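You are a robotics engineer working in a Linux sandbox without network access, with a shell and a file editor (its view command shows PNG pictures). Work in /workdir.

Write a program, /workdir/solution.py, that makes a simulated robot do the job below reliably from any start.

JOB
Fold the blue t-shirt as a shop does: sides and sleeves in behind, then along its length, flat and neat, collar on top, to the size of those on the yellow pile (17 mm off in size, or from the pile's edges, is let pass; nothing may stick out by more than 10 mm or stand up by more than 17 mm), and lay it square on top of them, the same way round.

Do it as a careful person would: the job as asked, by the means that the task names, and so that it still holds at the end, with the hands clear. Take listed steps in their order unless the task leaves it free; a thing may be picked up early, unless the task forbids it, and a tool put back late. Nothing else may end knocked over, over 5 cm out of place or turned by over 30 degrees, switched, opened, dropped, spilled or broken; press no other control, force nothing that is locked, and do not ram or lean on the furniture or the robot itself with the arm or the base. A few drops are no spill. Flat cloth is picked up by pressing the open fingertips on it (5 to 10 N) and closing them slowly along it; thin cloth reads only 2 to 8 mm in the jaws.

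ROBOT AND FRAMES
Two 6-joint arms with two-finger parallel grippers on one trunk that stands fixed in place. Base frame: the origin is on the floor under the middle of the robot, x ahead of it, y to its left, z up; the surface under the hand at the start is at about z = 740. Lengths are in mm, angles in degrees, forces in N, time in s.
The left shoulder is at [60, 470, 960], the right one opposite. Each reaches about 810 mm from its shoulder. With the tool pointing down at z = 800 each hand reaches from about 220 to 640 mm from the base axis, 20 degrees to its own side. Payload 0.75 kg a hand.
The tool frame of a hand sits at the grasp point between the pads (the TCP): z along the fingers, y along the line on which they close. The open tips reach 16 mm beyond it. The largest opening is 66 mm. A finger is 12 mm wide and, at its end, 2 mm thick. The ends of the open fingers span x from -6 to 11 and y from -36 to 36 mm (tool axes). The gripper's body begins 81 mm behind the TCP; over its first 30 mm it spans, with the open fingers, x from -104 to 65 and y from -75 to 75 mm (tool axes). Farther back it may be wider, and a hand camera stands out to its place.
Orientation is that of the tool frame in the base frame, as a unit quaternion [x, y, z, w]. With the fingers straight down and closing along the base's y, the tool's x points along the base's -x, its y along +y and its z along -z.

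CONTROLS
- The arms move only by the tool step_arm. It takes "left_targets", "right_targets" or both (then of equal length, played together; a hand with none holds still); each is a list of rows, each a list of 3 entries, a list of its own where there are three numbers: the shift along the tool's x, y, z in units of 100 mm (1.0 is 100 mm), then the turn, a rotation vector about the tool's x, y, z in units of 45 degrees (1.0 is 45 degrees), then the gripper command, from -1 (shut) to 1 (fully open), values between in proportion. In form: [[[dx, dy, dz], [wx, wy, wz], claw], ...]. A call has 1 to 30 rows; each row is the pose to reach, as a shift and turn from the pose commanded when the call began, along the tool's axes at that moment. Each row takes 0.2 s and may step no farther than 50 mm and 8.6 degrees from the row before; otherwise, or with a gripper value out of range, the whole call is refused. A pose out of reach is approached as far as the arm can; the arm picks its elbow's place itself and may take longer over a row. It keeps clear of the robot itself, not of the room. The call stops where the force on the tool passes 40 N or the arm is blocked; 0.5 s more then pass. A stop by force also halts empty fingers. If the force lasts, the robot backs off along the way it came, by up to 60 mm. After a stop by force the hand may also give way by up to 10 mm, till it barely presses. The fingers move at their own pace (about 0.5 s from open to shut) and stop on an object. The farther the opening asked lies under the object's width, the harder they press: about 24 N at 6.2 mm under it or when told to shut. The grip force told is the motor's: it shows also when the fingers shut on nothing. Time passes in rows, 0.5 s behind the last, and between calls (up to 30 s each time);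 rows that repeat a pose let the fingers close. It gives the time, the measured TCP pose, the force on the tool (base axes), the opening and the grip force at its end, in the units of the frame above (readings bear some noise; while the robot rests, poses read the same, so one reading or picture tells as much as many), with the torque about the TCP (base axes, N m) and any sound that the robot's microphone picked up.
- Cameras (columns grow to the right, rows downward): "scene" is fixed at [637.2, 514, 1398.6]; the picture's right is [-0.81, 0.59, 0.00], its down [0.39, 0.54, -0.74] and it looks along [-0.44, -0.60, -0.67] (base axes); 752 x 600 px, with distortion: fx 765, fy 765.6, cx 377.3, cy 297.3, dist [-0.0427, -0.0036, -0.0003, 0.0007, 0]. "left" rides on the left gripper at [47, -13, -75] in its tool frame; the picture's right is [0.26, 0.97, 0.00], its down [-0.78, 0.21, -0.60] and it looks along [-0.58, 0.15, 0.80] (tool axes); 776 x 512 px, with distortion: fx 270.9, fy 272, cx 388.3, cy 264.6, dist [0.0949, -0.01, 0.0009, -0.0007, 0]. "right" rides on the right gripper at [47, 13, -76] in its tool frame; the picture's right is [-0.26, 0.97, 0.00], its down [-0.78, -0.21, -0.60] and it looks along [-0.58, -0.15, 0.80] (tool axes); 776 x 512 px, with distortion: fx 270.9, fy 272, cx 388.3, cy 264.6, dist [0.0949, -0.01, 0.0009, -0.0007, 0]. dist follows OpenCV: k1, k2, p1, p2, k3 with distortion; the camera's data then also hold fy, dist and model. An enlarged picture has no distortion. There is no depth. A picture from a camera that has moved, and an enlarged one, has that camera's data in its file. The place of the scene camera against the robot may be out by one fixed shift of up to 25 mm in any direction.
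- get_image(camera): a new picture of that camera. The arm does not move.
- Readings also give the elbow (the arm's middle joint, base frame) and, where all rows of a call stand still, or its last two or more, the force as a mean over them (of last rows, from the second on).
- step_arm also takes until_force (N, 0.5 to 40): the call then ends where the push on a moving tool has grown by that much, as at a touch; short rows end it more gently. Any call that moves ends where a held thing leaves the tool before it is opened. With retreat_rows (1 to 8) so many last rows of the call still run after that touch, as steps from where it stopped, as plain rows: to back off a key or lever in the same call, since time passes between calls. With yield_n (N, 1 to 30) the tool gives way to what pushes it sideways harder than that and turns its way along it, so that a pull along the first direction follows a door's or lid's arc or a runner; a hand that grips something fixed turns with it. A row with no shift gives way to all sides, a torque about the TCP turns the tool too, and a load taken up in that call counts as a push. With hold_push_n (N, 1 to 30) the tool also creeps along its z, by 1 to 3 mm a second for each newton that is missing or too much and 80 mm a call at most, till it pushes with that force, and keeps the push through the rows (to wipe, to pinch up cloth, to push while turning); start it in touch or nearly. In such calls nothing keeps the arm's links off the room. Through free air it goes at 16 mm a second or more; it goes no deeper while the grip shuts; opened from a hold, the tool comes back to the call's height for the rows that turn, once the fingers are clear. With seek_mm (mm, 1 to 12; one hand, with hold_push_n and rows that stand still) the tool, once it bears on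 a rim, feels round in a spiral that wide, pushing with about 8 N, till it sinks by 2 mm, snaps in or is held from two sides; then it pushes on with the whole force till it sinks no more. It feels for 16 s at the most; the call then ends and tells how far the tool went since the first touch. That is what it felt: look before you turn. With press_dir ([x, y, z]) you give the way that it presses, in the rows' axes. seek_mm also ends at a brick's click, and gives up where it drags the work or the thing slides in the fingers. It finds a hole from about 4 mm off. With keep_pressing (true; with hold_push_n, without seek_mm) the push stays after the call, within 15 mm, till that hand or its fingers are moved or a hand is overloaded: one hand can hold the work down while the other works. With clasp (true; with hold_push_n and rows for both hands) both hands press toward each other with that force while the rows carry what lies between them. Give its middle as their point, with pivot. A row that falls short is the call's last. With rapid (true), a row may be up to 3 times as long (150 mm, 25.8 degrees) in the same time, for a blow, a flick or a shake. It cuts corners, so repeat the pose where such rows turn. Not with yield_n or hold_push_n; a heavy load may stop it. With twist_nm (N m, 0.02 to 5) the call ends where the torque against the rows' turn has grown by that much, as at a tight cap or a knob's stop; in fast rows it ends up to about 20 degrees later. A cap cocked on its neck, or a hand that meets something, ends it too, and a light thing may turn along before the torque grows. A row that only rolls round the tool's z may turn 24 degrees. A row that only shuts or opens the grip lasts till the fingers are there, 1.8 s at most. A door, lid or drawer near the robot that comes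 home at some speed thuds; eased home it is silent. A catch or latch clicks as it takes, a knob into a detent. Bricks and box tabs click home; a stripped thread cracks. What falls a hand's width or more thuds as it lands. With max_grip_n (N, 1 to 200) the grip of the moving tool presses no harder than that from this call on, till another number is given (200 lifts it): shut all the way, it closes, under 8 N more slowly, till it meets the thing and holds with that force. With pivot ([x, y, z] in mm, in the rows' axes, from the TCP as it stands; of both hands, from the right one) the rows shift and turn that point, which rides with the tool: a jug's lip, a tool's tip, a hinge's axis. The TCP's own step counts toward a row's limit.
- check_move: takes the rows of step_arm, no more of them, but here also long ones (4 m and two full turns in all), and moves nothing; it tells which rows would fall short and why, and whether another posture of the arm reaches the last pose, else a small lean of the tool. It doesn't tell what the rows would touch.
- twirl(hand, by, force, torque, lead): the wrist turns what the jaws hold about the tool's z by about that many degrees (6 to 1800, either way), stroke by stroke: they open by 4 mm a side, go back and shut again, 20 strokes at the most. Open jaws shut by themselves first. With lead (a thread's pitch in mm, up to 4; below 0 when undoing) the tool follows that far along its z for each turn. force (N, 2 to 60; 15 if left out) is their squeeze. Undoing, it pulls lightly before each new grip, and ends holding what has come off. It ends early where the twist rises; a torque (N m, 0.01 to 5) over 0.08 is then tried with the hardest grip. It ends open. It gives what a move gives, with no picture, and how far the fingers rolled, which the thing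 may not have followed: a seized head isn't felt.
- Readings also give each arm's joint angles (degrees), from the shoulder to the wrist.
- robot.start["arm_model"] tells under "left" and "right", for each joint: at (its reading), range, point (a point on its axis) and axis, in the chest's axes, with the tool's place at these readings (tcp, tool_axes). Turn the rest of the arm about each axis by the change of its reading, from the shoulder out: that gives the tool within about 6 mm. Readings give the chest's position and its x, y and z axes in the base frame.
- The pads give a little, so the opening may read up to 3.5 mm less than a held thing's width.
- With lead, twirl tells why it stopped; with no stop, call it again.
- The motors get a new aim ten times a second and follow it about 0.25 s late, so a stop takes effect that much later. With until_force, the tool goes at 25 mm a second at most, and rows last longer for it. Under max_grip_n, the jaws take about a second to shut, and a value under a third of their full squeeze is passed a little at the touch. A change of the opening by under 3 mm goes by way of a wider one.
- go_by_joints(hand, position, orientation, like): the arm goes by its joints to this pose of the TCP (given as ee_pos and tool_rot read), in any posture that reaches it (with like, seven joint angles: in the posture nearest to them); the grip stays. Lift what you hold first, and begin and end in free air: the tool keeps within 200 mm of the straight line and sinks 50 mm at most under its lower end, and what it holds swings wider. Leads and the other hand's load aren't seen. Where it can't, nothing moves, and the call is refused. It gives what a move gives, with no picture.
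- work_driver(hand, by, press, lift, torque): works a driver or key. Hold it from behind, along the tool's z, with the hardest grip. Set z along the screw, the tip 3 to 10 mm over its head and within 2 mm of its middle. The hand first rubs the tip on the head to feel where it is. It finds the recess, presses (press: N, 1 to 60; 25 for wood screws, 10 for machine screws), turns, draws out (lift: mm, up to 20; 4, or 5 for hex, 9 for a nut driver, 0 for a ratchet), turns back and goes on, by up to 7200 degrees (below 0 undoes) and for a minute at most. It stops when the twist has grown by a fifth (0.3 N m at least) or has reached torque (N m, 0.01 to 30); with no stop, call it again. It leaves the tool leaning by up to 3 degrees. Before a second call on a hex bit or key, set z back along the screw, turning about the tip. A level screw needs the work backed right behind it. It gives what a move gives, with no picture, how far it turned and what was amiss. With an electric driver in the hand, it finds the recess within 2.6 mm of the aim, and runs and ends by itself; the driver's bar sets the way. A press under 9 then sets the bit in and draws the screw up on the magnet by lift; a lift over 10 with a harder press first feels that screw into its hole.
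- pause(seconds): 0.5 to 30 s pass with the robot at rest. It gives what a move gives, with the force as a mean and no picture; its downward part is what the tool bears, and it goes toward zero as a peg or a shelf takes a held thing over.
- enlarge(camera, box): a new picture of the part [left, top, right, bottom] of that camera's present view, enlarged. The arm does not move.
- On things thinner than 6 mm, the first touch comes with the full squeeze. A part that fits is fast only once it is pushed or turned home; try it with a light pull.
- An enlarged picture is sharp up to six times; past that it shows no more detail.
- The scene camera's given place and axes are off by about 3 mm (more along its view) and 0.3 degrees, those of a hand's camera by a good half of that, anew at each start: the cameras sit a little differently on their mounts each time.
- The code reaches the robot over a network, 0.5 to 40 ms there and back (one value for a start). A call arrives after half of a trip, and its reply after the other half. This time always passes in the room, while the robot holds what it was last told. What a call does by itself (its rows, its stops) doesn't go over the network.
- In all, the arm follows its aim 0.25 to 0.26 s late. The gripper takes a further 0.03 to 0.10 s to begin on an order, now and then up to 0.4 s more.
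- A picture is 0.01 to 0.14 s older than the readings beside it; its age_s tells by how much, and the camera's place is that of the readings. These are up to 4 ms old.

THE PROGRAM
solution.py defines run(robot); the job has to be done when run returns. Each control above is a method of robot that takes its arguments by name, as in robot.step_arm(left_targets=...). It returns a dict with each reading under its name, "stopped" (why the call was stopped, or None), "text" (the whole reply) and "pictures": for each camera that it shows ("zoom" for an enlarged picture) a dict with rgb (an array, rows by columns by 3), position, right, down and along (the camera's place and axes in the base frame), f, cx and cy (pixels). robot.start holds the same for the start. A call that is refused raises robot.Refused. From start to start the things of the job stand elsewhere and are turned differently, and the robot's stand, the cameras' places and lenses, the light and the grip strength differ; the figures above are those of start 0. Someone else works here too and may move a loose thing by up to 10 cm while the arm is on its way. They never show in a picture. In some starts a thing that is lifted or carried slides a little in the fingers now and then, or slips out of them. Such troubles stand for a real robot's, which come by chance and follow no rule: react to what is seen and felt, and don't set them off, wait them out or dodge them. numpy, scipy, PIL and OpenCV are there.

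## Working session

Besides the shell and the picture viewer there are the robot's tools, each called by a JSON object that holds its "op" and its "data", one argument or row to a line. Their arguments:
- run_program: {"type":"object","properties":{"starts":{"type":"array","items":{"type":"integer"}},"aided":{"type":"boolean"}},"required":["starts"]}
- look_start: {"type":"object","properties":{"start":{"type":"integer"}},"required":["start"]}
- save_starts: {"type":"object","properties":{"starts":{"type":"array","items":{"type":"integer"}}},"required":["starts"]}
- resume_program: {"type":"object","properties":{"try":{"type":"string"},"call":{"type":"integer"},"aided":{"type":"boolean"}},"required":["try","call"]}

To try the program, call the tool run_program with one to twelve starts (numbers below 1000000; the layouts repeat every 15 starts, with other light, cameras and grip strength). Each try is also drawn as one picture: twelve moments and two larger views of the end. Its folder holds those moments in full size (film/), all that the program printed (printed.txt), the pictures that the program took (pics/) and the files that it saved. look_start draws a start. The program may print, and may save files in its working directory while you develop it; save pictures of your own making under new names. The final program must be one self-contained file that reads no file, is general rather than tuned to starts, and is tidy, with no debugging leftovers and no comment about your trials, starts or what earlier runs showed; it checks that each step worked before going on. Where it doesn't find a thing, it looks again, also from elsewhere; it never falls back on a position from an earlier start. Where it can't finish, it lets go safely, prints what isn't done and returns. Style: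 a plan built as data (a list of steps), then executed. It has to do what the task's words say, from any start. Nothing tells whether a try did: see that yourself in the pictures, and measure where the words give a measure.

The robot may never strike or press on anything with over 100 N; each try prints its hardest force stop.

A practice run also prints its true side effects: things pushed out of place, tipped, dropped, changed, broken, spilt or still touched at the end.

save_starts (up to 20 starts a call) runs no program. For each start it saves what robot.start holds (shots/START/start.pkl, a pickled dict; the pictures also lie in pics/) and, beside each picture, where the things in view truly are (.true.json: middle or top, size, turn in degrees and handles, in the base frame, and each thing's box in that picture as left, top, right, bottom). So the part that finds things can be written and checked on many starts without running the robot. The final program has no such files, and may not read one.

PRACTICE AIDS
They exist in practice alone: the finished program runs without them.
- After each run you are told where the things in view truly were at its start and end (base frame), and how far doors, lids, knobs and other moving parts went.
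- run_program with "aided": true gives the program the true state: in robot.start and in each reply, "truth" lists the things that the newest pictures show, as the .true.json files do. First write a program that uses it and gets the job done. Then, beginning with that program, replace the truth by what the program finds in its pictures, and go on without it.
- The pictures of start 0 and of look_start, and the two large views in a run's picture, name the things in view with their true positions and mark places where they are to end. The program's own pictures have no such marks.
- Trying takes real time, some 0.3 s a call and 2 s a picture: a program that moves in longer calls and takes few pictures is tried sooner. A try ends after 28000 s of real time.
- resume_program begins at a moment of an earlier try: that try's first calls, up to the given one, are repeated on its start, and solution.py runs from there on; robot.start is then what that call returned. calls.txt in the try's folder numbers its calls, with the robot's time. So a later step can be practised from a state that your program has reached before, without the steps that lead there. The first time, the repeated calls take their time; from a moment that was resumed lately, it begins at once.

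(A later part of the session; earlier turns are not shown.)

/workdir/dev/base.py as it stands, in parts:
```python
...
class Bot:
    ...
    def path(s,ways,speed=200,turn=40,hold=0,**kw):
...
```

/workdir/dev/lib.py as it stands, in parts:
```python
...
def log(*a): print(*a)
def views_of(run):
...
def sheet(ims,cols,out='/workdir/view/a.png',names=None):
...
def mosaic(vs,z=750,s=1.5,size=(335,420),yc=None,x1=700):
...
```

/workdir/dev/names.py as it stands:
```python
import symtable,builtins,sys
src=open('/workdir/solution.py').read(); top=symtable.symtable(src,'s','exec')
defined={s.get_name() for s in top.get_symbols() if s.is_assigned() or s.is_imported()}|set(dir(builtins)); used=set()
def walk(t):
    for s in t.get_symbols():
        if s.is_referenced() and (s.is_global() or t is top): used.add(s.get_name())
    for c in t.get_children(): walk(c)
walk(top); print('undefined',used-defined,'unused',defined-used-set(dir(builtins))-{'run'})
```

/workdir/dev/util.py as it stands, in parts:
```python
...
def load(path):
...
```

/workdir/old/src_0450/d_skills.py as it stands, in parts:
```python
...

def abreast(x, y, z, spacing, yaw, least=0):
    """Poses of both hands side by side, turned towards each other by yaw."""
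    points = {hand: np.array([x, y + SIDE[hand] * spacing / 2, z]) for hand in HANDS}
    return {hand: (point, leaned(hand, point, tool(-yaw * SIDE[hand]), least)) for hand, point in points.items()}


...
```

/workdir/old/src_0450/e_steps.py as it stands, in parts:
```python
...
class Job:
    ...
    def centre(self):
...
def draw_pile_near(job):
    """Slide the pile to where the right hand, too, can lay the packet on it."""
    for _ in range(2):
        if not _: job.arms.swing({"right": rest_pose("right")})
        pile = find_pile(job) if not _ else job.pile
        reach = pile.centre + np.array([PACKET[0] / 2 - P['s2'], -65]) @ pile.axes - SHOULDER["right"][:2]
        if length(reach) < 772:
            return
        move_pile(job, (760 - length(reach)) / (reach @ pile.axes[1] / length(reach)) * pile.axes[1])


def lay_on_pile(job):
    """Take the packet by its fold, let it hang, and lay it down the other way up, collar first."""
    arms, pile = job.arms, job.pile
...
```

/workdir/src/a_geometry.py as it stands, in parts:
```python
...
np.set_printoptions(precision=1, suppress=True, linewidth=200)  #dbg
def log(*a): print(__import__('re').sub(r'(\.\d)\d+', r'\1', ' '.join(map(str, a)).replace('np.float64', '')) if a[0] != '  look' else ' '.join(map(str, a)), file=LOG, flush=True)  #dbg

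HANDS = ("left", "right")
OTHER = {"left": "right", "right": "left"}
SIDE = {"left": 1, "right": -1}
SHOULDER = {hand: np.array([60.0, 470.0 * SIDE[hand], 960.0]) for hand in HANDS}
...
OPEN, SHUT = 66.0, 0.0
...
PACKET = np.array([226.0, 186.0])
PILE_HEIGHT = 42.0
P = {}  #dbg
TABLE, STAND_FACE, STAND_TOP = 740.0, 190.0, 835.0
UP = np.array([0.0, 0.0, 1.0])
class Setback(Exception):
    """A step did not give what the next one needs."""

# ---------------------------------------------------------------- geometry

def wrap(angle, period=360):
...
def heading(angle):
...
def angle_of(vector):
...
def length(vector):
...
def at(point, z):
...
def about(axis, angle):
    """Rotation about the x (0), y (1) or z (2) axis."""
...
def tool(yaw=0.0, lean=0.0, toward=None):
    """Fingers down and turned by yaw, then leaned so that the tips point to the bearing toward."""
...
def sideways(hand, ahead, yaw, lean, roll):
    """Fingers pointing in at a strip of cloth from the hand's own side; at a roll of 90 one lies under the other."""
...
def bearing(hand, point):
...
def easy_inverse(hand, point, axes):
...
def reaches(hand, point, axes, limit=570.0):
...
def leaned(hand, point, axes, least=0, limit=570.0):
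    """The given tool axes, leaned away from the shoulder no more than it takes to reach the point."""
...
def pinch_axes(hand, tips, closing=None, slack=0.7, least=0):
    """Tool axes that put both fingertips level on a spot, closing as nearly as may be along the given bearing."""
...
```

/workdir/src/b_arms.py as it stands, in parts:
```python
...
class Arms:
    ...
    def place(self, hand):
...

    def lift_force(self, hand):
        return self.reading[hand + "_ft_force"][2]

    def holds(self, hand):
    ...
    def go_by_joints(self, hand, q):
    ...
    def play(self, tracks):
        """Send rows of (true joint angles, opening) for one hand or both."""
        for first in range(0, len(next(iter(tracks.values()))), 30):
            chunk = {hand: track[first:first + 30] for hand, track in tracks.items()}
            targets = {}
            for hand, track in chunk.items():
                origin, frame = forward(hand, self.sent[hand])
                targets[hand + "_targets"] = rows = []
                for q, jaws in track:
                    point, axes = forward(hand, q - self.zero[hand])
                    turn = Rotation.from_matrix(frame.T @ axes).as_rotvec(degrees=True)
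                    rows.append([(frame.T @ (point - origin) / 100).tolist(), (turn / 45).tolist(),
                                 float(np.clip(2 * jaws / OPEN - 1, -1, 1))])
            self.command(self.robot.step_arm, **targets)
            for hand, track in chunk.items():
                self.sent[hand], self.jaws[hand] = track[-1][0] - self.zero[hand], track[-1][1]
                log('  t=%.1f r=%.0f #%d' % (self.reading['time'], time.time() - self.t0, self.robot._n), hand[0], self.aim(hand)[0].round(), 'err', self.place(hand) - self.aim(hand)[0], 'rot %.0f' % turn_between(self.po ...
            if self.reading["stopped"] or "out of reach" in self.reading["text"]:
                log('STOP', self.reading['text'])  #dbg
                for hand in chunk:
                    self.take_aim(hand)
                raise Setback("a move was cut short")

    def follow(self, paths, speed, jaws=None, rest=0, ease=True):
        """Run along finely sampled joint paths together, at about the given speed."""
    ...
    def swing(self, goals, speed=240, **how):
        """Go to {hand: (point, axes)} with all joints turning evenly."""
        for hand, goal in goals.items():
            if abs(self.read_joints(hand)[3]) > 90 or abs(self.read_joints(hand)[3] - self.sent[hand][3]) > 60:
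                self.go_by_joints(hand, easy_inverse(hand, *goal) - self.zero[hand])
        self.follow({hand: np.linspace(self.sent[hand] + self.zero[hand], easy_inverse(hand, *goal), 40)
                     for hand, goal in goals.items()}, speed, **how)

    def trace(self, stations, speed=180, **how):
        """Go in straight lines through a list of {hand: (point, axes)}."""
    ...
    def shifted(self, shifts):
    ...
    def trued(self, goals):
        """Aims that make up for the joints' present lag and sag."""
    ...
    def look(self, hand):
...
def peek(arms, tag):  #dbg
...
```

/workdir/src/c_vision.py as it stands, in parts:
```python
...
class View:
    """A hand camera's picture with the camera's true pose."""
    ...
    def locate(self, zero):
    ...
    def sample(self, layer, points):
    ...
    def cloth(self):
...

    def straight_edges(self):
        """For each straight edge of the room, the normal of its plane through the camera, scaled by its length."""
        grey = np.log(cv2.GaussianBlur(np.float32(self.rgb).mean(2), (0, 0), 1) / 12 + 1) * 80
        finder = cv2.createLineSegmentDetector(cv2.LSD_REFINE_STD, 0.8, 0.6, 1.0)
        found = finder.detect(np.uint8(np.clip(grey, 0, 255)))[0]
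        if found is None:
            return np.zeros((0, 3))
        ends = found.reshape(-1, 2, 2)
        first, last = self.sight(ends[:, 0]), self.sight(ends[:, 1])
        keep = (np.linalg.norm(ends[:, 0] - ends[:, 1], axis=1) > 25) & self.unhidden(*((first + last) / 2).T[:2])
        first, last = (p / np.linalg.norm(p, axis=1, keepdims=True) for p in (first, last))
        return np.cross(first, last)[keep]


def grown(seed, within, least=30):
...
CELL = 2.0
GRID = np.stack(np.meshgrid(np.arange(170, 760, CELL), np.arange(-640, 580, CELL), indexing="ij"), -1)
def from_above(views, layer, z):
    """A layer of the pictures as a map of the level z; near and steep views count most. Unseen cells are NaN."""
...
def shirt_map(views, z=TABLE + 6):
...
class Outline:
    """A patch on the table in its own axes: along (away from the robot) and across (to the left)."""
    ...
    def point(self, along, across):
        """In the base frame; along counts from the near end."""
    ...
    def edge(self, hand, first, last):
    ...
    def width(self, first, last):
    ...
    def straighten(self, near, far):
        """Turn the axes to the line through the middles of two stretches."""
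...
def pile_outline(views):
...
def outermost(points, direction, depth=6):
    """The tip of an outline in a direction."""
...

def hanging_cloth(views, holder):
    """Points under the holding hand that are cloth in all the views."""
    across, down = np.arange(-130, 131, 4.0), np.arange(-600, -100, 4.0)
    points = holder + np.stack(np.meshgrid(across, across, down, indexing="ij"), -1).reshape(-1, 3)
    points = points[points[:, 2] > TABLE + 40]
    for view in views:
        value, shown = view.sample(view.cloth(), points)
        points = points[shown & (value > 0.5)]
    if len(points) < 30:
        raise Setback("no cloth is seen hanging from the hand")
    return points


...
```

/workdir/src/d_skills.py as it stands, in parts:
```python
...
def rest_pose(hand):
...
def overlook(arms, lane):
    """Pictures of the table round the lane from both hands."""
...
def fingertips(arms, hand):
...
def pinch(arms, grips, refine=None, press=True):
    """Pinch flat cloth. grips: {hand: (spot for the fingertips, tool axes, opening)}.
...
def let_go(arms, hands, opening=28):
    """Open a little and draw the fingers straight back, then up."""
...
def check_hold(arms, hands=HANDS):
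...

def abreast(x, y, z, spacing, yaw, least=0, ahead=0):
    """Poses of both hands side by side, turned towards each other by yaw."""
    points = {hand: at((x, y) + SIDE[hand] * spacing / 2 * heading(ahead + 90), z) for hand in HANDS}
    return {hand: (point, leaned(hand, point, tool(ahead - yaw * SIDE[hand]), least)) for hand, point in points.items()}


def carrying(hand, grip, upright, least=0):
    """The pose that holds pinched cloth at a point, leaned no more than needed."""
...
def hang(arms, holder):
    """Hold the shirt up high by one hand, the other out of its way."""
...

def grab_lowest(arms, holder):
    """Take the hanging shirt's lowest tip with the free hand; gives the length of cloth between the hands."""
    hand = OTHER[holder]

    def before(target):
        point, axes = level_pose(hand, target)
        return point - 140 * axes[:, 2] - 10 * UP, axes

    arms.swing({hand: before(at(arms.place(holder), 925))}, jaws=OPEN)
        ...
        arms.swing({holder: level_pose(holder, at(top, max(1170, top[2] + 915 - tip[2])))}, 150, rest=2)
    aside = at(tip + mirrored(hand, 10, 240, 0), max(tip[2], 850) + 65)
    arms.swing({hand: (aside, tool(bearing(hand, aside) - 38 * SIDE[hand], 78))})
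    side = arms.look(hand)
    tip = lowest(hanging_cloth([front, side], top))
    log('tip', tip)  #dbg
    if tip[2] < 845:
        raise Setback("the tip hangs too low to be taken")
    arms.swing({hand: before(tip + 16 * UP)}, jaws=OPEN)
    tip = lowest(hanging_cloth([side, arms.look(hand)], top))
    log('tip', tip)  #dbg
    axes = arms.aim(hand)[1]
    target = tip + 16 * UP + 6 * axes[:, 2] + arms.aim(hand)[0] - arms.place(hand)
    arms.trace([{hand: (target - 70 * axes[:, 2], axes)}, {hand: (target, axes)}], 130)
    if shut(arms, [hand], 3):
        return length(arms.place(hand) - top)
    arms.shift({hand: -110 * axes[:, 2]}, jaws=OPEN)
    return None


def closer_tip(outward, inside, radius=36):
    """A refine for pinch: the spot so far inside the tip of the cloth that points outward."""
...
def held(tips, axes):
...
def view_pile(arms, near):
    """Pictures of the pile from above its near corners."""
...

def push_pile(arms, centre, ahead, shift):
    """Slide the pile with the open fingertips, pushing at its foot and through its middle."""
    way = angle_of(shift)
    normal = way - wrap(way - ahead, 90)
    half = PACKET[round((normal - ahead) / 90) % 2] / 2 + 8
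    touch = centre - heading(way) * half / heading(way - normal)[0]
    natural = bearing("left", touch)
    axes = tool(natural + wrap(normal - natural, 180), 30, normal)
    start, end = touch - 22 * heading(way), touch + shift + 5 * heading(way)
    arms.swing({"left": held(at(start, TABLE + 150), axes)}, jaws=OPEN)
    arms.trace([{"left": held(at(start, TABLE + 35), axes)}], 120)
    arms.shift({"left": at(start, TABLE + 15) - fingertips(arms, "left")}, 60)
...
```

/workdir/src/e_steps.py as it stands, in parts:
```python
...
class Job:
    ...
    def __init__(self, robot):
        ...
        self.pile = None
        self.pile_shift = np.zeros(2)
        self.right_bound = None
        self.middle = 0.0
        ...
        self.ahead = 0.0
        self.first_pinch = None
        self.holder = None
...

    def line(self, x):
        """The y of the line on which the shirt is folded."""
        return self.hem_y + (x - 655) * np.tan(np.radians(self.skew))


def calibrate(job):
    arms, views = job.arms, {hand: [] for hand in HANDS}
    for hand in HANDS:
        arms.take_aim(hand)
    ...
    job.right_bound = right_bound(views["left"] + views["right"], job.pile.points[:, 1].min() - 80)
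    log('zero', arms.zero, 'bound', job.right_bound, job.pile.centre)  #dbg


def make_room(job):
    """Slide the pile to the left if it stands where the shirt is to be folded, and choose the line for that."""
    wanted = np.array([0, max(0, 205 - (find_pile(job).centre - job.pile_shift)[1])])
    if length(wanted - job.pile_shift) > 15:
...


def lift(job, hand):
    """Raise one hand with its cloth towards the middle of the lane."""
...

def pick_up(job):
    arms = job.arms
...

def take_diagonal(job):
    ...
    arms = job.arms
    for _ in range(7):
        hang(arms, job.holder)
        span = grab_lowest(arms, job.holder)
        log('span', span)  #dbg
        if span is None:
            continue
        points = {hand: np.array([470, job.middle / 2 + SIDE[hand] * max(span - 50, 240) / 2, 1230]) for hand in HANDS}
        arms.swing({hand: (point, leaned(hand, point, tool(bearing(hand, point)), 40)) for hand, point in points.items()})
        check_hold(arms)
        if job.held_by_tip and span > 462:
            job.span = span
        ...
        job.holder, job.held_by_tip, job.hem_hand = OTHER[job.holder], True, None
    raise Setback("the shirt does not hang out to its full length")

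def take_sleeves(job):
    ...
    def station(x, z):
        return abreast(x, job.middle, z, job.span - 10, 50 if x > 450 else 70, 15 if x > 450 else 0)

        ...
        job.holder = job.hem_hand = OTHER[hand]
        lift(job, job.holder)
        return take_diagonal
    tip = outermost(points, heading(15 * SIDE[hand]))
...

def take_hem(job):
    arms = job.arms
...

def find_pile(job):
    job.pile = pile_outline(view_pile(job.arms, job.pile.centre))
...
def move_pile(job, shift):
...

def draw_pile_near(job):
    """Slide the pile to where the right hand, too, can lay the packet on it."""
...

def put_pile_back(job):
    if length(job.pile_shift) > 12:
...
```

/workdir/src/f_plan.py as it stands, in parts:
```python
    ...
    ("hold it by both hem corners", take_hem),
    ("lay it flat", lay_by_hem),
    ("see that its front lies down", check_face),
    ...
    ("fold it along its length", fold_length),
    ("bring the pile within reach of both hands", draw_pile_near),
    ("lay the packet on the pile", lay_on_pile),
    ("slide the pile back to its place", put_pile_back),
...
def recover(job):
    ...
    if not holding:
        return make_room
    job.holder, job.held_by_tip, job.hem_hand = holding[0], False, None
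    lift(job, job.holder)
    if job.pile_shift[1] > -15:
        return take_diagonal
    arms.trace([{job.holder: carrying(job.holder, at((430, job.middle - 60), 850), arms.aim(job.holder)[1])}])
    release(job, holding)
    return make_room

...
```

View /workdir/view/a.png

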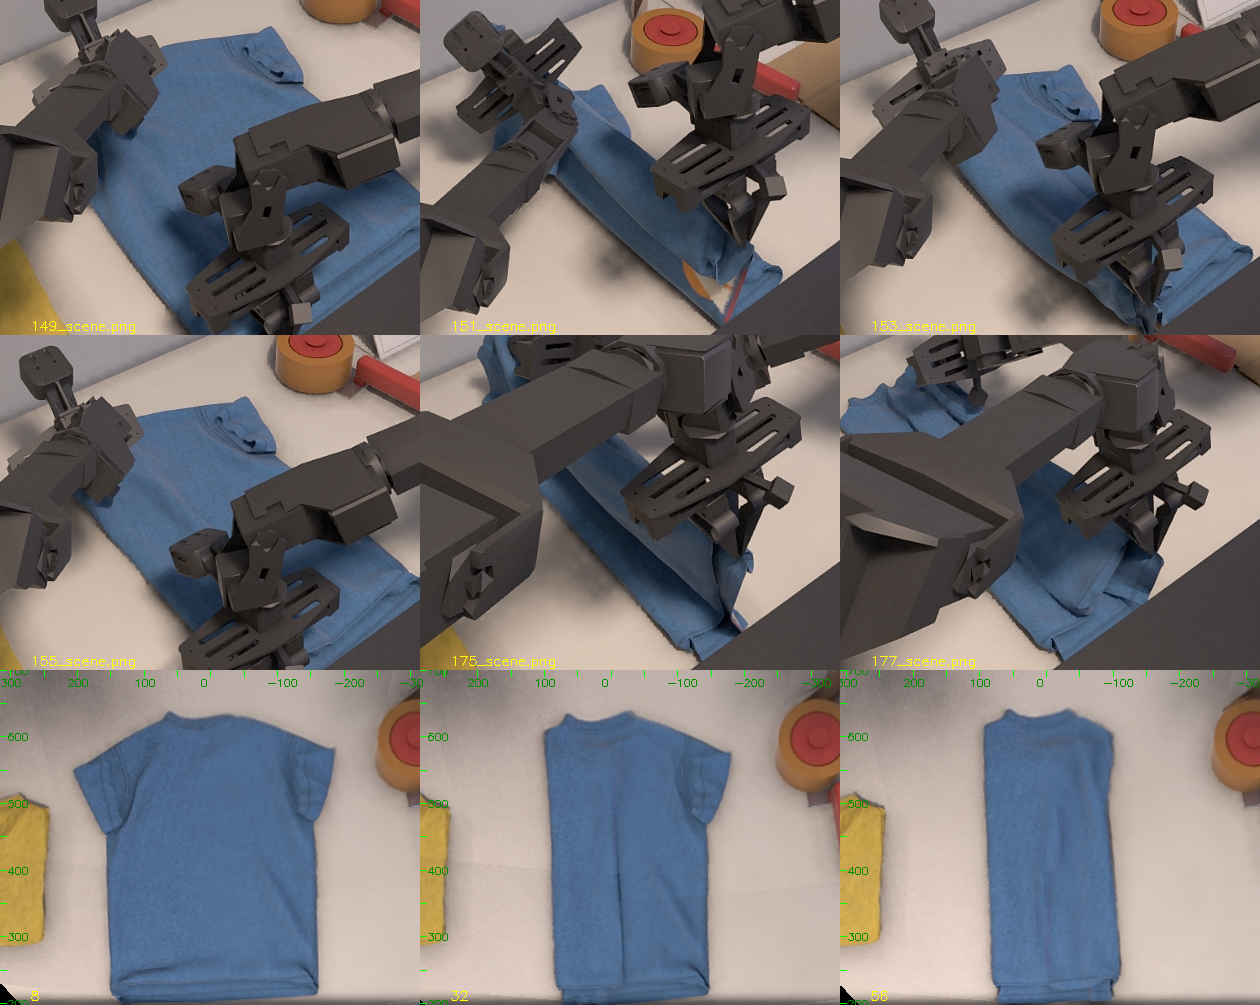

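```bash
cd /workdir; python3 - <<'F'
import sys; sys.path.insert(0,'/workdir/dev')
from lib import *
run='/workdir/runs/082_start7'; V=views_of(run); fs=sorted(glob.glob(run+'/pics/*scene.png')); print([os.path.basename(f)[:3] for f in fs][-14:], len(fs))
ims=[load(f)['rgb'][230:600,200:700] for f in (fs[-11],fs[-6],fs[-1])]
ims=[cv2.resize(i,(420,311),interpolation=cv2.INTER_AREA) for i in ims]
ims+=[mosaic(V[i:i+4][2:],748,s=.85,size=(311,420),x1=430) for i in (0,4,8)]
sheet([np.uint8(255*(i/255.)**.7) for i in ims],3)
F
grep "^  t=" runs/082_start7/log.txt | head -8 | cut -c1-150
```

```text
['128', '139', '149', '151', '153', '155', '164', '173', '175', '177', '179', '188'] 12
  t=187.7 r=22 #2 l [ 640.  129. 1242.] err [  0.   -4.3 -16.2] rot 2 w 2.2 F [-8.4, 4.9, -4.9] q [-30.  29.  40.   0.  37.  15.]
  t=187.7 r=22 #2 r [ 640. -169. 1242.] err [  0.    2.9 -19.5] rot 2 w 1.7 F [-7.4, -3.9, -5.0] q [ 27.  26.  43.   0.  41. -18.]
  t=193.4 r=45 #4 l [235. 129. 786.] err [ 1.7  1.3 -2.3] rot 0 w 2.2 F [-0.5, -2.2, 1.7] q [-63.  25. 113.   0.  42.  -3.]
  t=193.4 r=45 #4 r [ 235. -169.  786.] err [ 2.3 -0.8 -0.5] rot 0 w 1.7 F [2.0, 1.4, 1.5] q [ 60.  20. 121.   0.  39.  -0.]
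  t=195.0 r=51 #5 l [235. 129. 788.] err [-0.2  4.  -6.7] rot 1 w 28.2 F [-0.1, -0.8, 0.3] q [-63.  25. 113.   0.  43.  -3.]
  t=195.0 r=51 #5 r [ 235. -169.  788.] err [ 0.5 -2.6 -4.4] rot 1 w 28.4 F [0.1, 0.8, 1.0] q [ 60.  20. 121.  -0.  39.  -0.]
  t=196.7 r=52 #6 l [235. 129. 898.] err [ -3.1   7.3 -11.9] rot 2 w 28.2 F [-0.1, -0.3, -3.6] q [-63.  12. 107.  -0.  61.  -3.]
  t=196.7 r=52 #6 r [ 235. -169.  898.] err [ -1.3  -6.2 -12.3] rot 2 w 28.4 F [-0.2, -1.1, -2.1] q [ 60.   6. 115.  -0.  59.  -0.]
```

View /workdir/view/a.png

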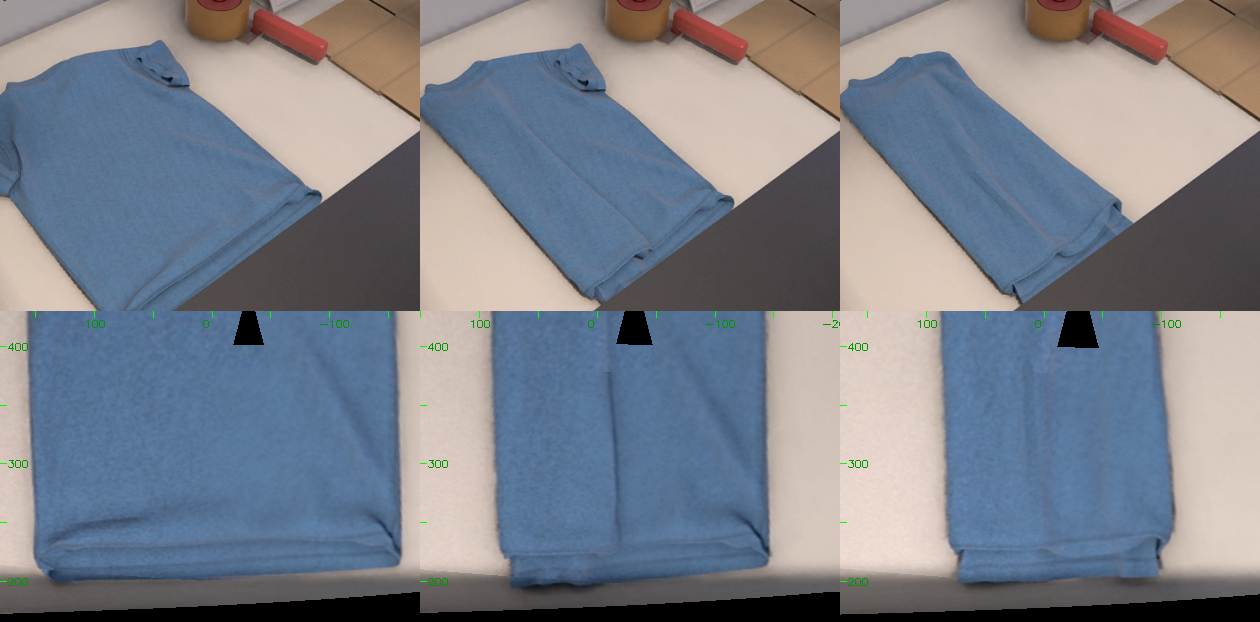

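```bash
cd /workdir; python3 - <<'F'
import sys; sys.path.insert(0,'/workdir/dev')
from lib import *
ims=[];N=[]
for run in sorted(glob.glob('/workdir/runs/081_*')):
    V=views_of(run)[:10]
    z={v.hand:np.array(json.loads(re.findall(r'look %s \d+ (.*)'%v.hand,open(run+'/log.txt').read())[5])[1]) if len(re.findall(r'look %s \d+ (.*)'%v.hand,open(run+'/log.txt').read()))>5 else np.zeros(6) for v in V}
    for v in V: v.locate(z[v.hand])
    im=mosaic(V,740,s=2.8,size=(235,315),yc=20,x1=800); ims.append(im); N.append(run[-2:])
sheet([np.uint8(255*(i/255.)**.7) for i in ims],4,names=N)
F
```

```text
(no output)
```

View /workdir/view/a.png

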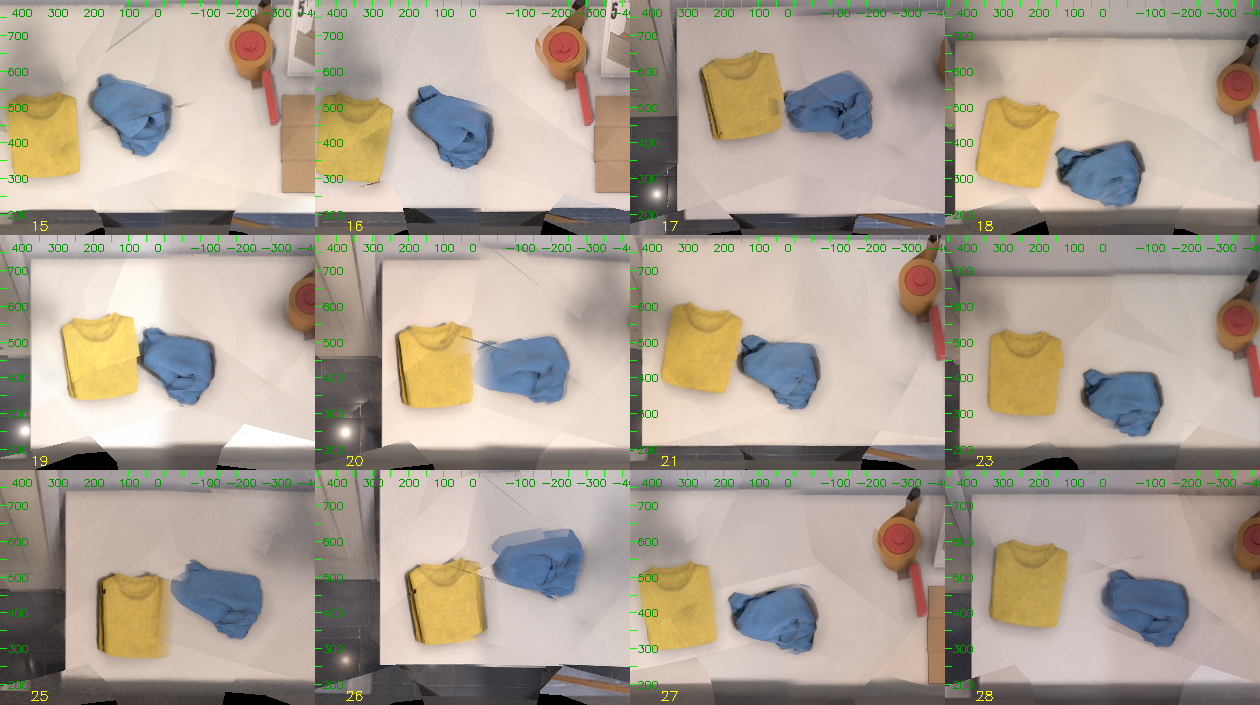

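```bash
cd /workdir; cat > dev/tips2.py <<'F'
import sys; sys.path.insert(0,'/workdir/dev')
from lib import *
G=pickle.load(open('/tmp/grabs.pkl','rb')); G=G[:2]+G[15:]
for g in G:
    vs=[]
    for d in g['vs']: v=View.__new__(View); vars(v).update(d); vs.append(v)
    g['vs']=vs
def mask(v,t):
    d=v.blue-v.red
    return v.cloth() if t is None else ndimage.binary_fill_holes(grown(d>0.6,d>t))
def bottoms(v,m,top):
    a=np.arange(-120,121,4.); z=np.arange(-600,-200,3.)
    Pn=top+np.stack(np.meshgrid(a,a,z,indexing='ij'),-1); val,sh=v.sample(m,Pn); ok=sh&(val>.5)&(Pn[...,2]>TABLE+40)
    return Pn[:,:,0,:2],np.where(ok.any(2),Pn[0,0,:,2][ok.argmax(2)],1e4),ok,Pn
res={}
for g in G:
    T=g['trs'][-1][g['trs'][-1][:,2].argmin()]; A=about(2,bearing(g['vs'][-1].hand,T)); res.setdefault('old',[]).append((g['tip']-T)@A)
    for t in (None,.42):
        B=[bottoms(v,mask(v,t),g['top']) for v in g['vs'][1:]]; xy=B[0][0]; z1,z2=B[0][1],B[1][1]
        for w in (0,.5,1):
          for band in (8,):
            c=(np.maximum(z1,z2)+w*np.minimum(z1,z2))/(1+w); sel=c<np.sort(c.ravel())[1]+band
            res.setdefault((t,w,band),[]).append((np.r_[np.median(xy[sel],0),z2[sel].min()]-T)@A)
for k,E in res.items():
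    E=np.array(E); print(k,'med',np.median(E,0).round(),'mean abs',np.abs(E-np.median(E,0)).mean(0).round(1),'n>25 along',(np.abs(E[:,0]-np.median(E[:,0]))>25).sum(),len(E))
print([ (g['r'],round(float(np.percentile((g['vs'][1].blue-g['vs'][1].red)[g['vs'][1].cloth()],q)),2)) for g in G[::6] for q in (10,50)])
F
time python3 dev/tips2.py
```

```text
old med [5. 1. 6.] mean abs [12.2  9.3  2.5] n>25 along 8 53
(None, 0, 8) med [3. 0. 4.] mean abs [11.1  7.4  2.3] n>25 along 6 53
(None, 0.5, 8) med [5. 0. 4.] mean abs [11.3  7.5  2.4] n>25 along 6 53
(None, 1, 8) med [6. 1. 4.] mean abs [11.8  8.   2.5] n>25 along 7 53
(0.42, 0, 8) med [4. 2. 5.] mean abs [11.3  9.1  3.6] n>25 along 6 53
(0.42, 0.5, 8) med [4. 1. 5.] mean abs [13.4  8.2  2.5] n>25 along 7 53
(0.42, 1, 8) med [7. 1. 5.] mean abs [15.2  8.9  2.8] n>25 along 7 53
[('15', 0.54), ('15', 0.86), ('18', 0.47), ('18', 0.78), ('21', 0.43), ('21', 0.57), ('23', 0.36), ('23', 0.54), ('23', 0.43), ('23', 0.61), ('27', 0.46), ('27', 0.65), ('27', 0.5), ('27', 0.7), ('27', 0.49), ('27', 0.71), ('28', 0.44), ('28', 0.66)]
real	0m13.818s
user	0m9.820s
sys	0m3.053s
```

```bash
cd /workdir; cp -r src old/src_0600; python3 - <<'F'
def sub(f,a,b,n=1):
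    t=open(f).read(); assert a in t,(f,a); open(f,'w').write(t.replace(a,b,n))
def cut(f,a,b,new):
    t=open(f).read(); i=t.index(a); j=t.index(b,i) if b else len(t); open(f,'w').write(t[:i]+new+t[j:])
A,B,C,D,E,F=['src/'+n for n in 'a_geometry.py b_arms.py c_vision.py d_skills.py e_steps.py f_plan.py'.split()]
# arms: fall back on joint moves
sub(A,'''# ---------------------------------------------------------------- geometry''','''class OutOfReach(Setback):
    """The arm could not follow its rows."""


# ---------------------------------------------------------------- geometry''')
sub(B,'''raise Setback("a move was cut short")''','''raise Setback("a move was stopped") if self.reading["stopped"] else OutOfReach("a move fell short")''')
sub(B,'''        self.follow({hand: np.linspace(self.sent[hand] + self.zero[hand], easy_inverse(hand, *goal), 40)
                     for hand, goal in goals.items()}, speed, **how)
''','''        for last_try in (False, True):
            try:
                return self.follow({hand: np.linspace(self.sent[hand] + self.zero[hand], easy_inverse(hand, *goal), 40)
                                    for hand, goal in goals.items()}, speed, **how)
            except OutOfReach:
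                if last_try:
                    raise
                for hand, goal in goals.items():
                    self.go_by_joints(hand, easy_inverse(hand, *goal) - self.zero[hand])
''')
# vision
sub(C,'''def hanging_cloth(''','''def table_edges(views, pile):
    """The x of the table's near edge and the y of its left edge: where the brightness steps most."""
    bright = np.nan_to_num(from_above(views, lambda view: view.green, TABLE))
    xs, ys = GRID[:, 0, 0], GRID[0, :, 1]
    rise = np.median(ndimage.gaussian_filter1d(bright, 2, 0, order=1)[:, np.abs(ys + 50) < 250], axis=1)
    fall = np.median(ndimage.gaussian_filter1d(bright, 2, 1, order=1)[np.abs(xs - 450) < 190], axis=0)
    beyond = ys > min(pile.points[:, 1].max() + 6, ys[-2])
    return xs[rise[xs < 320].argmax()], ys[beyond][fall[beyond].argmin()]


def print_area(views, mask):
    """Square millimetres of the shirt that are not blue: its front bears a print by the hem."""
    inside = ndimage.binary_erosion(cv2.fillConvexPoly(np.zeros(mask.shape, np.uint8),
                                                       cv2.convexHull(cv2.findNonZero(np.uint8(mask))), 1), iterations=2)
    orange = from_above(views, View.orange, TABLE + 6) > 0.5
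    return (inside & orange & ndimage.binary_dilation(mask, iterations=12)).sum() * CELL ** 2


def hanging_cloth(''')
sub(C,'''    def straight_edges(self):''','''    def orange(self):
        return (self.red - self.blue > 0.6) & (self.red - self.green > 0.2)

    def straight_edges(self):''')
# skills
sub(D,'''def grab_lowest(arms, holder):''','''def grab_lowest(arms, holder, depth):''')
sub(D,"before(tip + 16 * UP)","before(tip + 22 * UP)"); sub(D,"tip + 16 * UP + 6 * axes[:, 2]","tip + 22 * UP + depth * axes[:, 2]")
cut(D,'def push_pile(',None,'''def pushing_pose(start, end, normal):
    """A hand, its tool axes and its opening for a push along the table from start to end."""
    choices = itertools.product(HANDS, range(-45, 46, 15), (30, 38, 46))
    for hand, swivel, lean in sorted(choices, key=lambda choice: abs(choice[1]) + choice[2]):
        natural = bearing(hand, start)
        axes = tool(natural + wrap(normal + swivel - natural, 180), lean, normal + swivel)
        if all(reaches(hand, *held(at(point, TABLE + height), axes), 580) for point in (start, end) for height in (5, 60)):
            return hand, axes, 12 if swivel else OPEN
    raise Setback("no hand can push the pile")


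def push_pile(arms, centre, ahead, shift):
    """Slide the pile with the fingertips, pushing at its foot and through its middle."""
    way = angle_of(shift)
    normal = way - wrap(way - ahead, 90)
    half = PACKET[round((normal - ahead) / 90) % 2] / 2 + 8
    touch = centre - heading(way) * half / heading(way - normal)[0]
    start, end = touch - 22 * heading(way), touch + shift + 5 * heading(way)
    hand, axes, opening = pushing_pose(start, end, normal)
    arms.swing({OTHER[hand]: rest_pose(OTHER[hand]), hand: carrying(hand, at(start, TABLE + 150), axes)}, jaws=opening)
    arms.trace([{hand: held(at(start, TABLE + 38), axes)}], 120)
    arms.shift({hand: at(start, TABLE + 13) - fingertips(arms, hand)}, 60)
    arms.shift({hand: at(end - start, 0)}, 50)
    log('pushed', hand, axes[:, 2], fingertips(arms, hand), end)  #dbg
    arms.trace([arms.shifted({hand: at(-20 * heading(way), 10)}),
                {hand: carrying(hand, at(end - 30 * heading(way), TABLE + 150), axes)}], 120)
    arms.swing({hand: rest_pose(hand)}, jaws=OPEN)
''')
sub(D,'''def abreast(x, y, z, spacing, yaw, least=0, ahead=0):
    """Poses of both hands side by side, turned towards each other by yaw."""
    points = {hand: at((x, y) + SIDE[hand] * spacing / 2 * heading(ahead + 90), z) for hand in HANDS}
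    return {hand: (point, leaned(hand, point, tool(ahead - yaw * SIDE[hand]), least)) for hand, point in points.items()}''',
'''def abreast(x, y, z, spacing, yaw, least=0):
    """Poses of both hands side by side, turned towards each other by yaw."""
    points = {hand: np.array([x, y + SIDE[hand] * spacing / 2, z]) for hand in HANDS}
    return {hand: (point, leaned(hand, point, tool(-yaw * SIDE[hand]), least)) for hand, point in points.items()}''')
# steps
cut(E,'        self.right_bound = None','        self.first_pinch','''        self.near_edge = self.left_edge = self.right_bound = None
        self.middle = 0.0
        self.line = 0.0
''')
cut(E,'\n    def line(self, x):','\n\ndef calibrate','')
sub(E,'''    log('zero', arms.zero, 'bound', job.right_bound, job.pile.centre)  #dbg''','''    job.near_edge, job.left_edge = table_edges(views["left"] + views["right"], job.pile)
    log('zero', arms.zero, 'bound', job.right_bound, job.near_edge, job.left_edge, job.pile.centre)  #dbg''')
cut(E,'    wanted = np.array([0, max(0, 205','\n\ndef lift','''    pile = find_pile(job)
    shift = min(150 - pile.points[:, 1].min(), job.left_edge - 68 - pile.centre[1])
    if shift > 25:
        move_pile(job, (0, shift))
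    left = job.pile.points[:, 1].min()
    job.middle = np.clip(max((job.right_bound + left) / 2, left - 260), -120, 60)
    job.line = np.clip(left - 200, -60, 15)
    log('lane', job.middle, job.line)  #dbg
''')
sub(E,'''    for _ in range(7):
        hang(arms, job.holder)
        span = grab_lowest(arms, job.holder)
        log('span', span)  #dbg
        if span is None:
            continue
''','''    depths = itertools.cycle((2, -22, 14))
    depth = next(depths)
    for _ in range(7):
        hang(arms, job.holder)
        span = grab_lowest(arms, job.holder, depth)
        log('span', span)  #dbg
        if span is None:
            depth = next(depths)
            continue
        depth = 2
''')
sub(E,'span > 462','span > 420'); sub(E,'job.span - 10, 50 if','job.span - 20, 50 if')
sub(E,'''    raise Setback("the shirt does not hang out''','''    put_down(job)
    raise Setback("the shirt does not hang out''')
sub(E,'''def pick_up(job):''','''def put_down(job):
    hand, arms = job.holder, job.arms
    lift(job, hand)
    arms.trace([{hand: carrying(hand, at((430, job.middle), 860), tool(bearing(hand, (430, job.middle))))}])
    let_go(arms, [hand], OPEN)


def pick_up(job):''')
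cut(E,'def take_hem(job):','def find_pile','''def turn_over(job, hem_middle, ahead):
    """Begin again with a hand across the shirt, which ends with the other face up."""
    hand = "left" if hem_middle[1] > 0 else "right"
    job.first_pinch = hand, hem_middle - 70 * heading(ahead) - 100 * heading(ahead + 90 * SIDE[hand])
    return pick_up


def take_hem(job):
    """Pinch both hem corners, provided that the front lies down."""
    arms = job.arms
    views = overlook(arms, job.middle)
    mask = shirt_map(views)
    points = GRID[mask]
    points = points[points[:, 0] > points[:, 0].max() - 130]
    corners = {hand: outermost(points, heading(40 * SIDE[hand])) for hand in HANDS}
    across, middle = corners["left"] - corners["right"], (corners["left"] + corners["right"]) / 2
    ahead = angle_of(across) - 90
    peek(arms, 'spread'); log('hem', corners, length(across), ahead, 'print', print_area(views, mask))  #dbg
    if not 270 < length(across) < 350 or abs(ahead) > 30:
        raise Setback("the hem does not lie spread out")
    if print_area(views, mask) > 150:
        return turn_over(job, middle, ahead)
    outward = {hand: ahead + 45 * SIDE[hand] for hand in HANDS}
    spots = {hand: at(corners[hand] - 8 * heading(outward[hand]), TABLE) for hand in HANDS}
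    pinch(arms, {hand: (spots[hand], pinch_axes(hand, spots[hand], outward[hand]), 34) for hand in HANDS},
          closer_tip(outward, 8))
    check_hold(arms)
    job.span = length(fingertips(arms, "left") - fingertips(arms, "right"))
    arms.shift({hand: 70 * UP for hand in HANDS})


def lay_flat(job):
    """Let the collar touch down far away and draw the shirt flat towards the robot, front up."""
    arms = job.arms
    on = np.clip(job.near_edge - 225, 0, 25)

    def station(x, height):
        return abreast(x + on, job.line, TABLE + 32 + height, job.span + 14, 60 if x < 500 else 45)

    arms.trace([station(460, 250), station(560, 470), station(644, 470)], rest=4)
    peek(arms, 'hang')  #dbg
    arms.trace([station(x, height) for x, height in P['lay']], 140)
    check_hold(arms)
    let_go(arms, HANDS)


def survey(job):
    """The shirt as it lies with its hem towards the robot, and the area of its print."""
    views = overlook(job.arms, job.line)
    mask = shirt_map(views)
    shirt = Outline(mask, 0)
    shirt.straighten((40, 80), (170, 210))
    peek(job.arms, 'flat'); log('flat', shirt.near, shirt.size, shirt.ahead, print_area(views, mask), 'widths', [round(shirt.width(a, a + 20)) for a in range(20, 390, 50)], 'middles', [round(shirt.middle(a, a + 20)) for a in range(20, 390, 50)])  #dbg
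    return shirt, print_area(views, mask)


def tuck_side(job, shirt, hand, fold, end):
    """Lift the shirt by the line at fold so that its side hangs, and lay the line down at end with the side beneath."""
    arms, near = job.arms, OTHER[hand]
    ends = shirt.local[np.abs(shirt.local[:, 1] - fold) < 4, 0] - shirt.near
    hem = max(ends.min() + 20, ends.min() + job.near_edge + 12 - shirt.point(ends.min(), fold)[0])
    spots = {hand: at(shirt.point(ends.max() - 16, fold), TABLE), near: at(shirt.point(hem, fold), TABLE)}
    axes = {hand: pinch_axes(hand, spots[hand], shirt.ahead + 90, 0.4),
            near: leaned(near, spots[near] + 10 * UP, tool(shirt.ahead, -12), 0, 590)}
    log('tuck', spots, fold, end)  #dbg
    pinch(arms, {each: (spots[each], axes[each], P['open']) for each in HANDS})
    log('widths', [arms.reading[h + '_width'] for h in HANDS]); peek(arms, 'pinched')  #dbg
    check_hold(arms)
    taut = {hand: P['taut'], near: -P['taut']}

    def station(across, height, on=0.0):
        return {each: carrying(each, spots[each] + at(np.array([taut[each] + on, across]) @ shirt.axes, height), axes[each])
                for each in HANDS}

    side, on = SIDE[hand], np.clip(job.near_edge + 22 - spots[near][0], 0, 15)
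    arms.trace([station(side * out, height) for out, height in P['up']], 120, rest=2)
    peek(arms, 'up')  #dbg
    arms.trace([station(side * out, height) for out, height in P['down']], 100)
    arms.trace([arms.trued(station(end - fold, P['h'], on))], 70)
    check_hold(arms); peek(arms, 'laid')  #dbg
    let_go(arms, HANDS)


def tuck_left(job):
    shirt, printed = survey(job)
    if printed < P.get('print', 600):
        return turn_over(job, shirt.point(0, shirt.middle(40, 80)), shirt.ahead + 180)
    fold = shirt.middle(40, 210) + P['u1']
    room = min(job.pile.points[:, 1].min() - 25, 90) - shirt.point(210, fold)[1]
    tuck_side(job, shirt, "left", fold, fold + max(room, P['drag']))
    job.line += max(room, 0)


def tuck_right(job):
    shirt, _ = survey(job)
    fold = shirt.edge("left", 30, 380) - P['u2']
    excess = shirt.point(210, shirt.edge("left", 30, 380))[1] - (job.pile.points[:, 1].min() + pile_way(job.pile) - 25)
    tuck_side(job, shirt, "right", fold, fold - max(excess, P['drag']))
    job.line -= max(excess, 0)


''')
cut(E,'def draw_pile_near','def put_pile_back','''def pile_way(pile):
    """How far the pile has to go along y for the right hand to reach over its far end."""
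    reach = pile.centre + np.array([100, -70]) @ pile.axes - SHOULDER["right"][:2]
    return 0.0 if length(reach) < 796 else np.sqrt(786 ** 2 - reach[0] ** 2) - reach[1]


def draw_pile_near(job):
    job.arms.swing({"right": rest_pose("right")})
    find_pile(job)
    for _ in range(2):
        if pile_way(job.pile):
            move_pile(job, (0, pile_way(job.pile)))


def lay_on_pile(job):
    """Lift the strip across its middle, so that it folds, and lay it on the pile collar first, the hem beneath."""
    arms, pile = job.arms, job.pile
    strip, _ = survey(job)
    strip.straighten((40, 80), (300, 360))
    grip = strip.size[0] - P['L1']
    line, half = strip.middle(grip - 20, grip + 20), strip.width(grip - 20, grip + 20) / 2 - P['in2']
    pinch(arms, {hand: (at(strip.point(grip, line + SIDE[hand] * half), TABLE),
                        sideways(hand, strip.ahead, P['yaw2'], P['lean2'], 0), P['open2']) for hand in HANDS})
    log('widths', [arms.reading[h + '_width'] for h in HANDS]); peek(arms, 'pinched')  #dbg
    check_hold(arms)
    spread = half + P['out2']

    def station(middle, ahead, z, leans, yaw=P['yaw3']):
        return {hand: held(at(middle + SIDE[hand] * spread * heading(ahead + 90), z), sideways(hand, ahead, yaw, lean, 0))
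                for hand, lean in zip(HANDS, leans)}

    arms.trace([station(strip.point(grip, line), strip.ahead, TABLE + height, (lean, lean), yaw)
                for height, lean, yaw in P['rise']], 100)
    peek(arms, 'hung')  #dbg
    goal = pile.centre - (PACKET[0] / 2 - P['back']) * pile.axes[0]

    def over(on, height):
        return station(goal + on * pile.axes[0], pile.ahead, TABLE + PILE_HEIGHT + height, (35 + height / 15, 46 + height / 5.5))

    arms.trace([over(*P['path'][0])], 120)
    check_hold(arms)
    peek(arms, 'over')  #dbg
    arms.trace([arms.trued(over(*stop)) for stop in P['path'][1:3]], 80)
    peek(arms, 'touch')  #dbg
    arms.trace([arms.trued(over(*stop)) for stop in P['path'][3:-1]], 80)
    peek(arms, 'low')  #dbg
    last = over(*P['path'][-1])
    arms.trace([arms.trued(last)], 50)
    log('miss', {h: arms.place(h) - last[h][0] for h in HANDS}); peek(arms, 'laid')  #dbg
    let_go(arms, HANDS, 44)
    arms.swing({"right": rest_pose("right")})
    arms.swing({'right': (np.array([pile.centre[0] - 40, pile.centre[1] - 230, 850]), tool(70, 62))}); arms.look('right'); arms.swing({'right': rest_pose('right')})  #dbg
    done = Outline(shirt_map(view_pile(arms, pile.centre), TABLE + PILE_HEIGHT + 14), pile.ahead)  #dbg
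    log('done', done.centre - pile.centre, done.size); peek(arms, 'done')  #dbg


''')
cut(F,'''    ("lay it flat", lay_by_hem)''','''    ("bring the pile''','''    ("lay it flat, front up", lay_flat),
    ("fold the left side and sleeve in behind", tuck_left),
    ("fold the right side and sleeve in behind", tuck_right),
''')
sub(F,'"lay the packet on the pile"','"fold it along its length and lay it on the pile"')
cut(F,'    lift(job, job.holder)\n    if job.pile_shift','    return make_room\n\n\ndef run','''    if job.pile_shift[1] > -15:
        lift(job, job.holder)
        return take_diagonal
    put_down(job)
''')
open('dev/p.py','w').write('''P.update(lay=[(646,385),(556,352),(410,235),(285,110),(214,16)])
P.update(open=34, taut=3, up=[(-15,60),(-70,125),(-135,150)], down=[(-120,125),(-60,85),(-22,48)], h=14, u1=84, u2=172, drag=4)
P.update(L1=226, in2=22, yaw2=80, lean2=10, open2=36, out2=3, yaw3=62, back=22)
P.update(rise=[(50,15,78),(130,30,72),(210,44,66),(300,54,62)])
P.update(path=[(190,262),(190,222),(162,186),(88,138),(15,72),(0,26)])
STOP_AT=('put_pile_back',)
''')
F
cat > /tmp/t.py <<'F'
import sys; sys.path.insert(0,'/workdir/dev')
from lib import *
for run in sorted(glob.glob('/workdir/runs/081_*')):
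    V=views_of(run); z={v.hand:np.array(json.loads(re.findall(r'look %s \d+ (.*)'%v.hand,open(run+'/log.txt').read())[5])[1]) if len(re.findall(r'look %s \d+ (.*)'%v.hand,open(run+'/log.txt').read()))>5 else np.zeros(6) for v in V[:2]}
    for v in V[:10]: v.locate(z[v.hand])
    p=pile_outline(V[:10:2]); G=[V[i:i+4] for i in range(10,len(V)-3) if [v.hand[0] for v in V[i:i+4]]==list('lrlr') and V[i+3].n-V[i].n==4]
    print(run[-2:],table_edges(V[:10],p),round(pile_way(p)),[print_area(g,shirt_map(g)) for g in G[:4]])
    s=min(150-p.points[:,1].min(),table_edges(V[:10],p)[1]-68-p.centre[1])
    for c,sh in ((p.centre,s),(p.centre+(0,max(s,0)),pile_way(p)-max(s,0)),(p.centre+(0,pile_way(p)),-pile_way(p))):
        if abs(sh)<12 or (sh==s and s<25): continue
        way=90*np.sign(sh); normal=way-wrap(way-p.ahead,90); t=c-heading(way)*103
        try: h,a,o=pushing_pose(t-22*heading(way),t+(0,sh+5*np.sign(sh)),normal); print('    ',round(sh),h,a[:,2].round(1),o)
        except Setback: print('    NO',sh)
F
python3 /tmp/t.py 2>&1 | sed 's/np.float64//g'; python3 build.py dev/p.py; python3 dev/names.py
```

```text
15 ((208.0), (528.0)) -105 [(0.0), (0.0), (1376.0)]
     -105 left [ 0.  -0.5 -0.9] 66.0
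     105 left [ 0.1  0.5 -0.9] 12
16 ((218.0), (540.0)) -84 [(0.0), (0.0), (0.0), (0.0)]
     -84 left [-0.1 -0.5 -0.9] 66.0
     84 left [ 0.1  0.5 -0.9] 66.0
17 ((200.0), (330.0)) -30 []
    NO 94.0
     -124 left [ 0.1 -0.5 -0.9] 66.0
     30 right [ 0.2  0.6 -0.8] 12
18 ((214.0), (432.0)) 0 [(0.0), (324.0), (1464.0), (1464.0)]
19 ((204.0), (376.0)) 0 [(0.0), (892.0), (840.0), (752.0)]
    NO 58.0
     -58 left [ 0.  -0.5 -0.9] 66.0
20 ((204.0), (276.0)) 0 []
     71 right [-0.1  0.7 -0.7] 66.0
     -71 left [ 0.  -0.5 -0.9] 66.0
21 ((212.0), (428.0)) -37 [(0.0), (788.0), (1204.0), (1180.0)]
     -37 left [-0.1 -0.5 -0.9] 66.0
     37 left [ 0.3  0.4 -0.9] 12
23 ((210.0), (420.0)) 0 [(0.0)]
25 ((210.0), (280.0)) 0 []
     112 right [ 0.   0.5 -0.9] 66.0
     -112 left [-0.  -0.5 -0.9] 66.0
26 ((254.0), (280.0)) 0 []
     103 right [-0.1  0.7 -0.7] 66.0
     -103 left [ 0.1 -0.5 -0.9] 66.0
27 ((206.0), (494.0)) -103 [(0.0)]
     -103 left [ 0.1 -0.5 -0.9] 66.0
     103 left [ 0.2  0.5 -0.9] 12
28 ((202.0), (388.0)) -16 [(0.0), (1368.0), (1424.0), (0.0)]
     -30 left [-0.1 -0.5 -0.9] 66.0
     16 left [ 0.3  0.4 -0.9] 12
undefined {'RESUME'} unused {'STOP_AT'}
```

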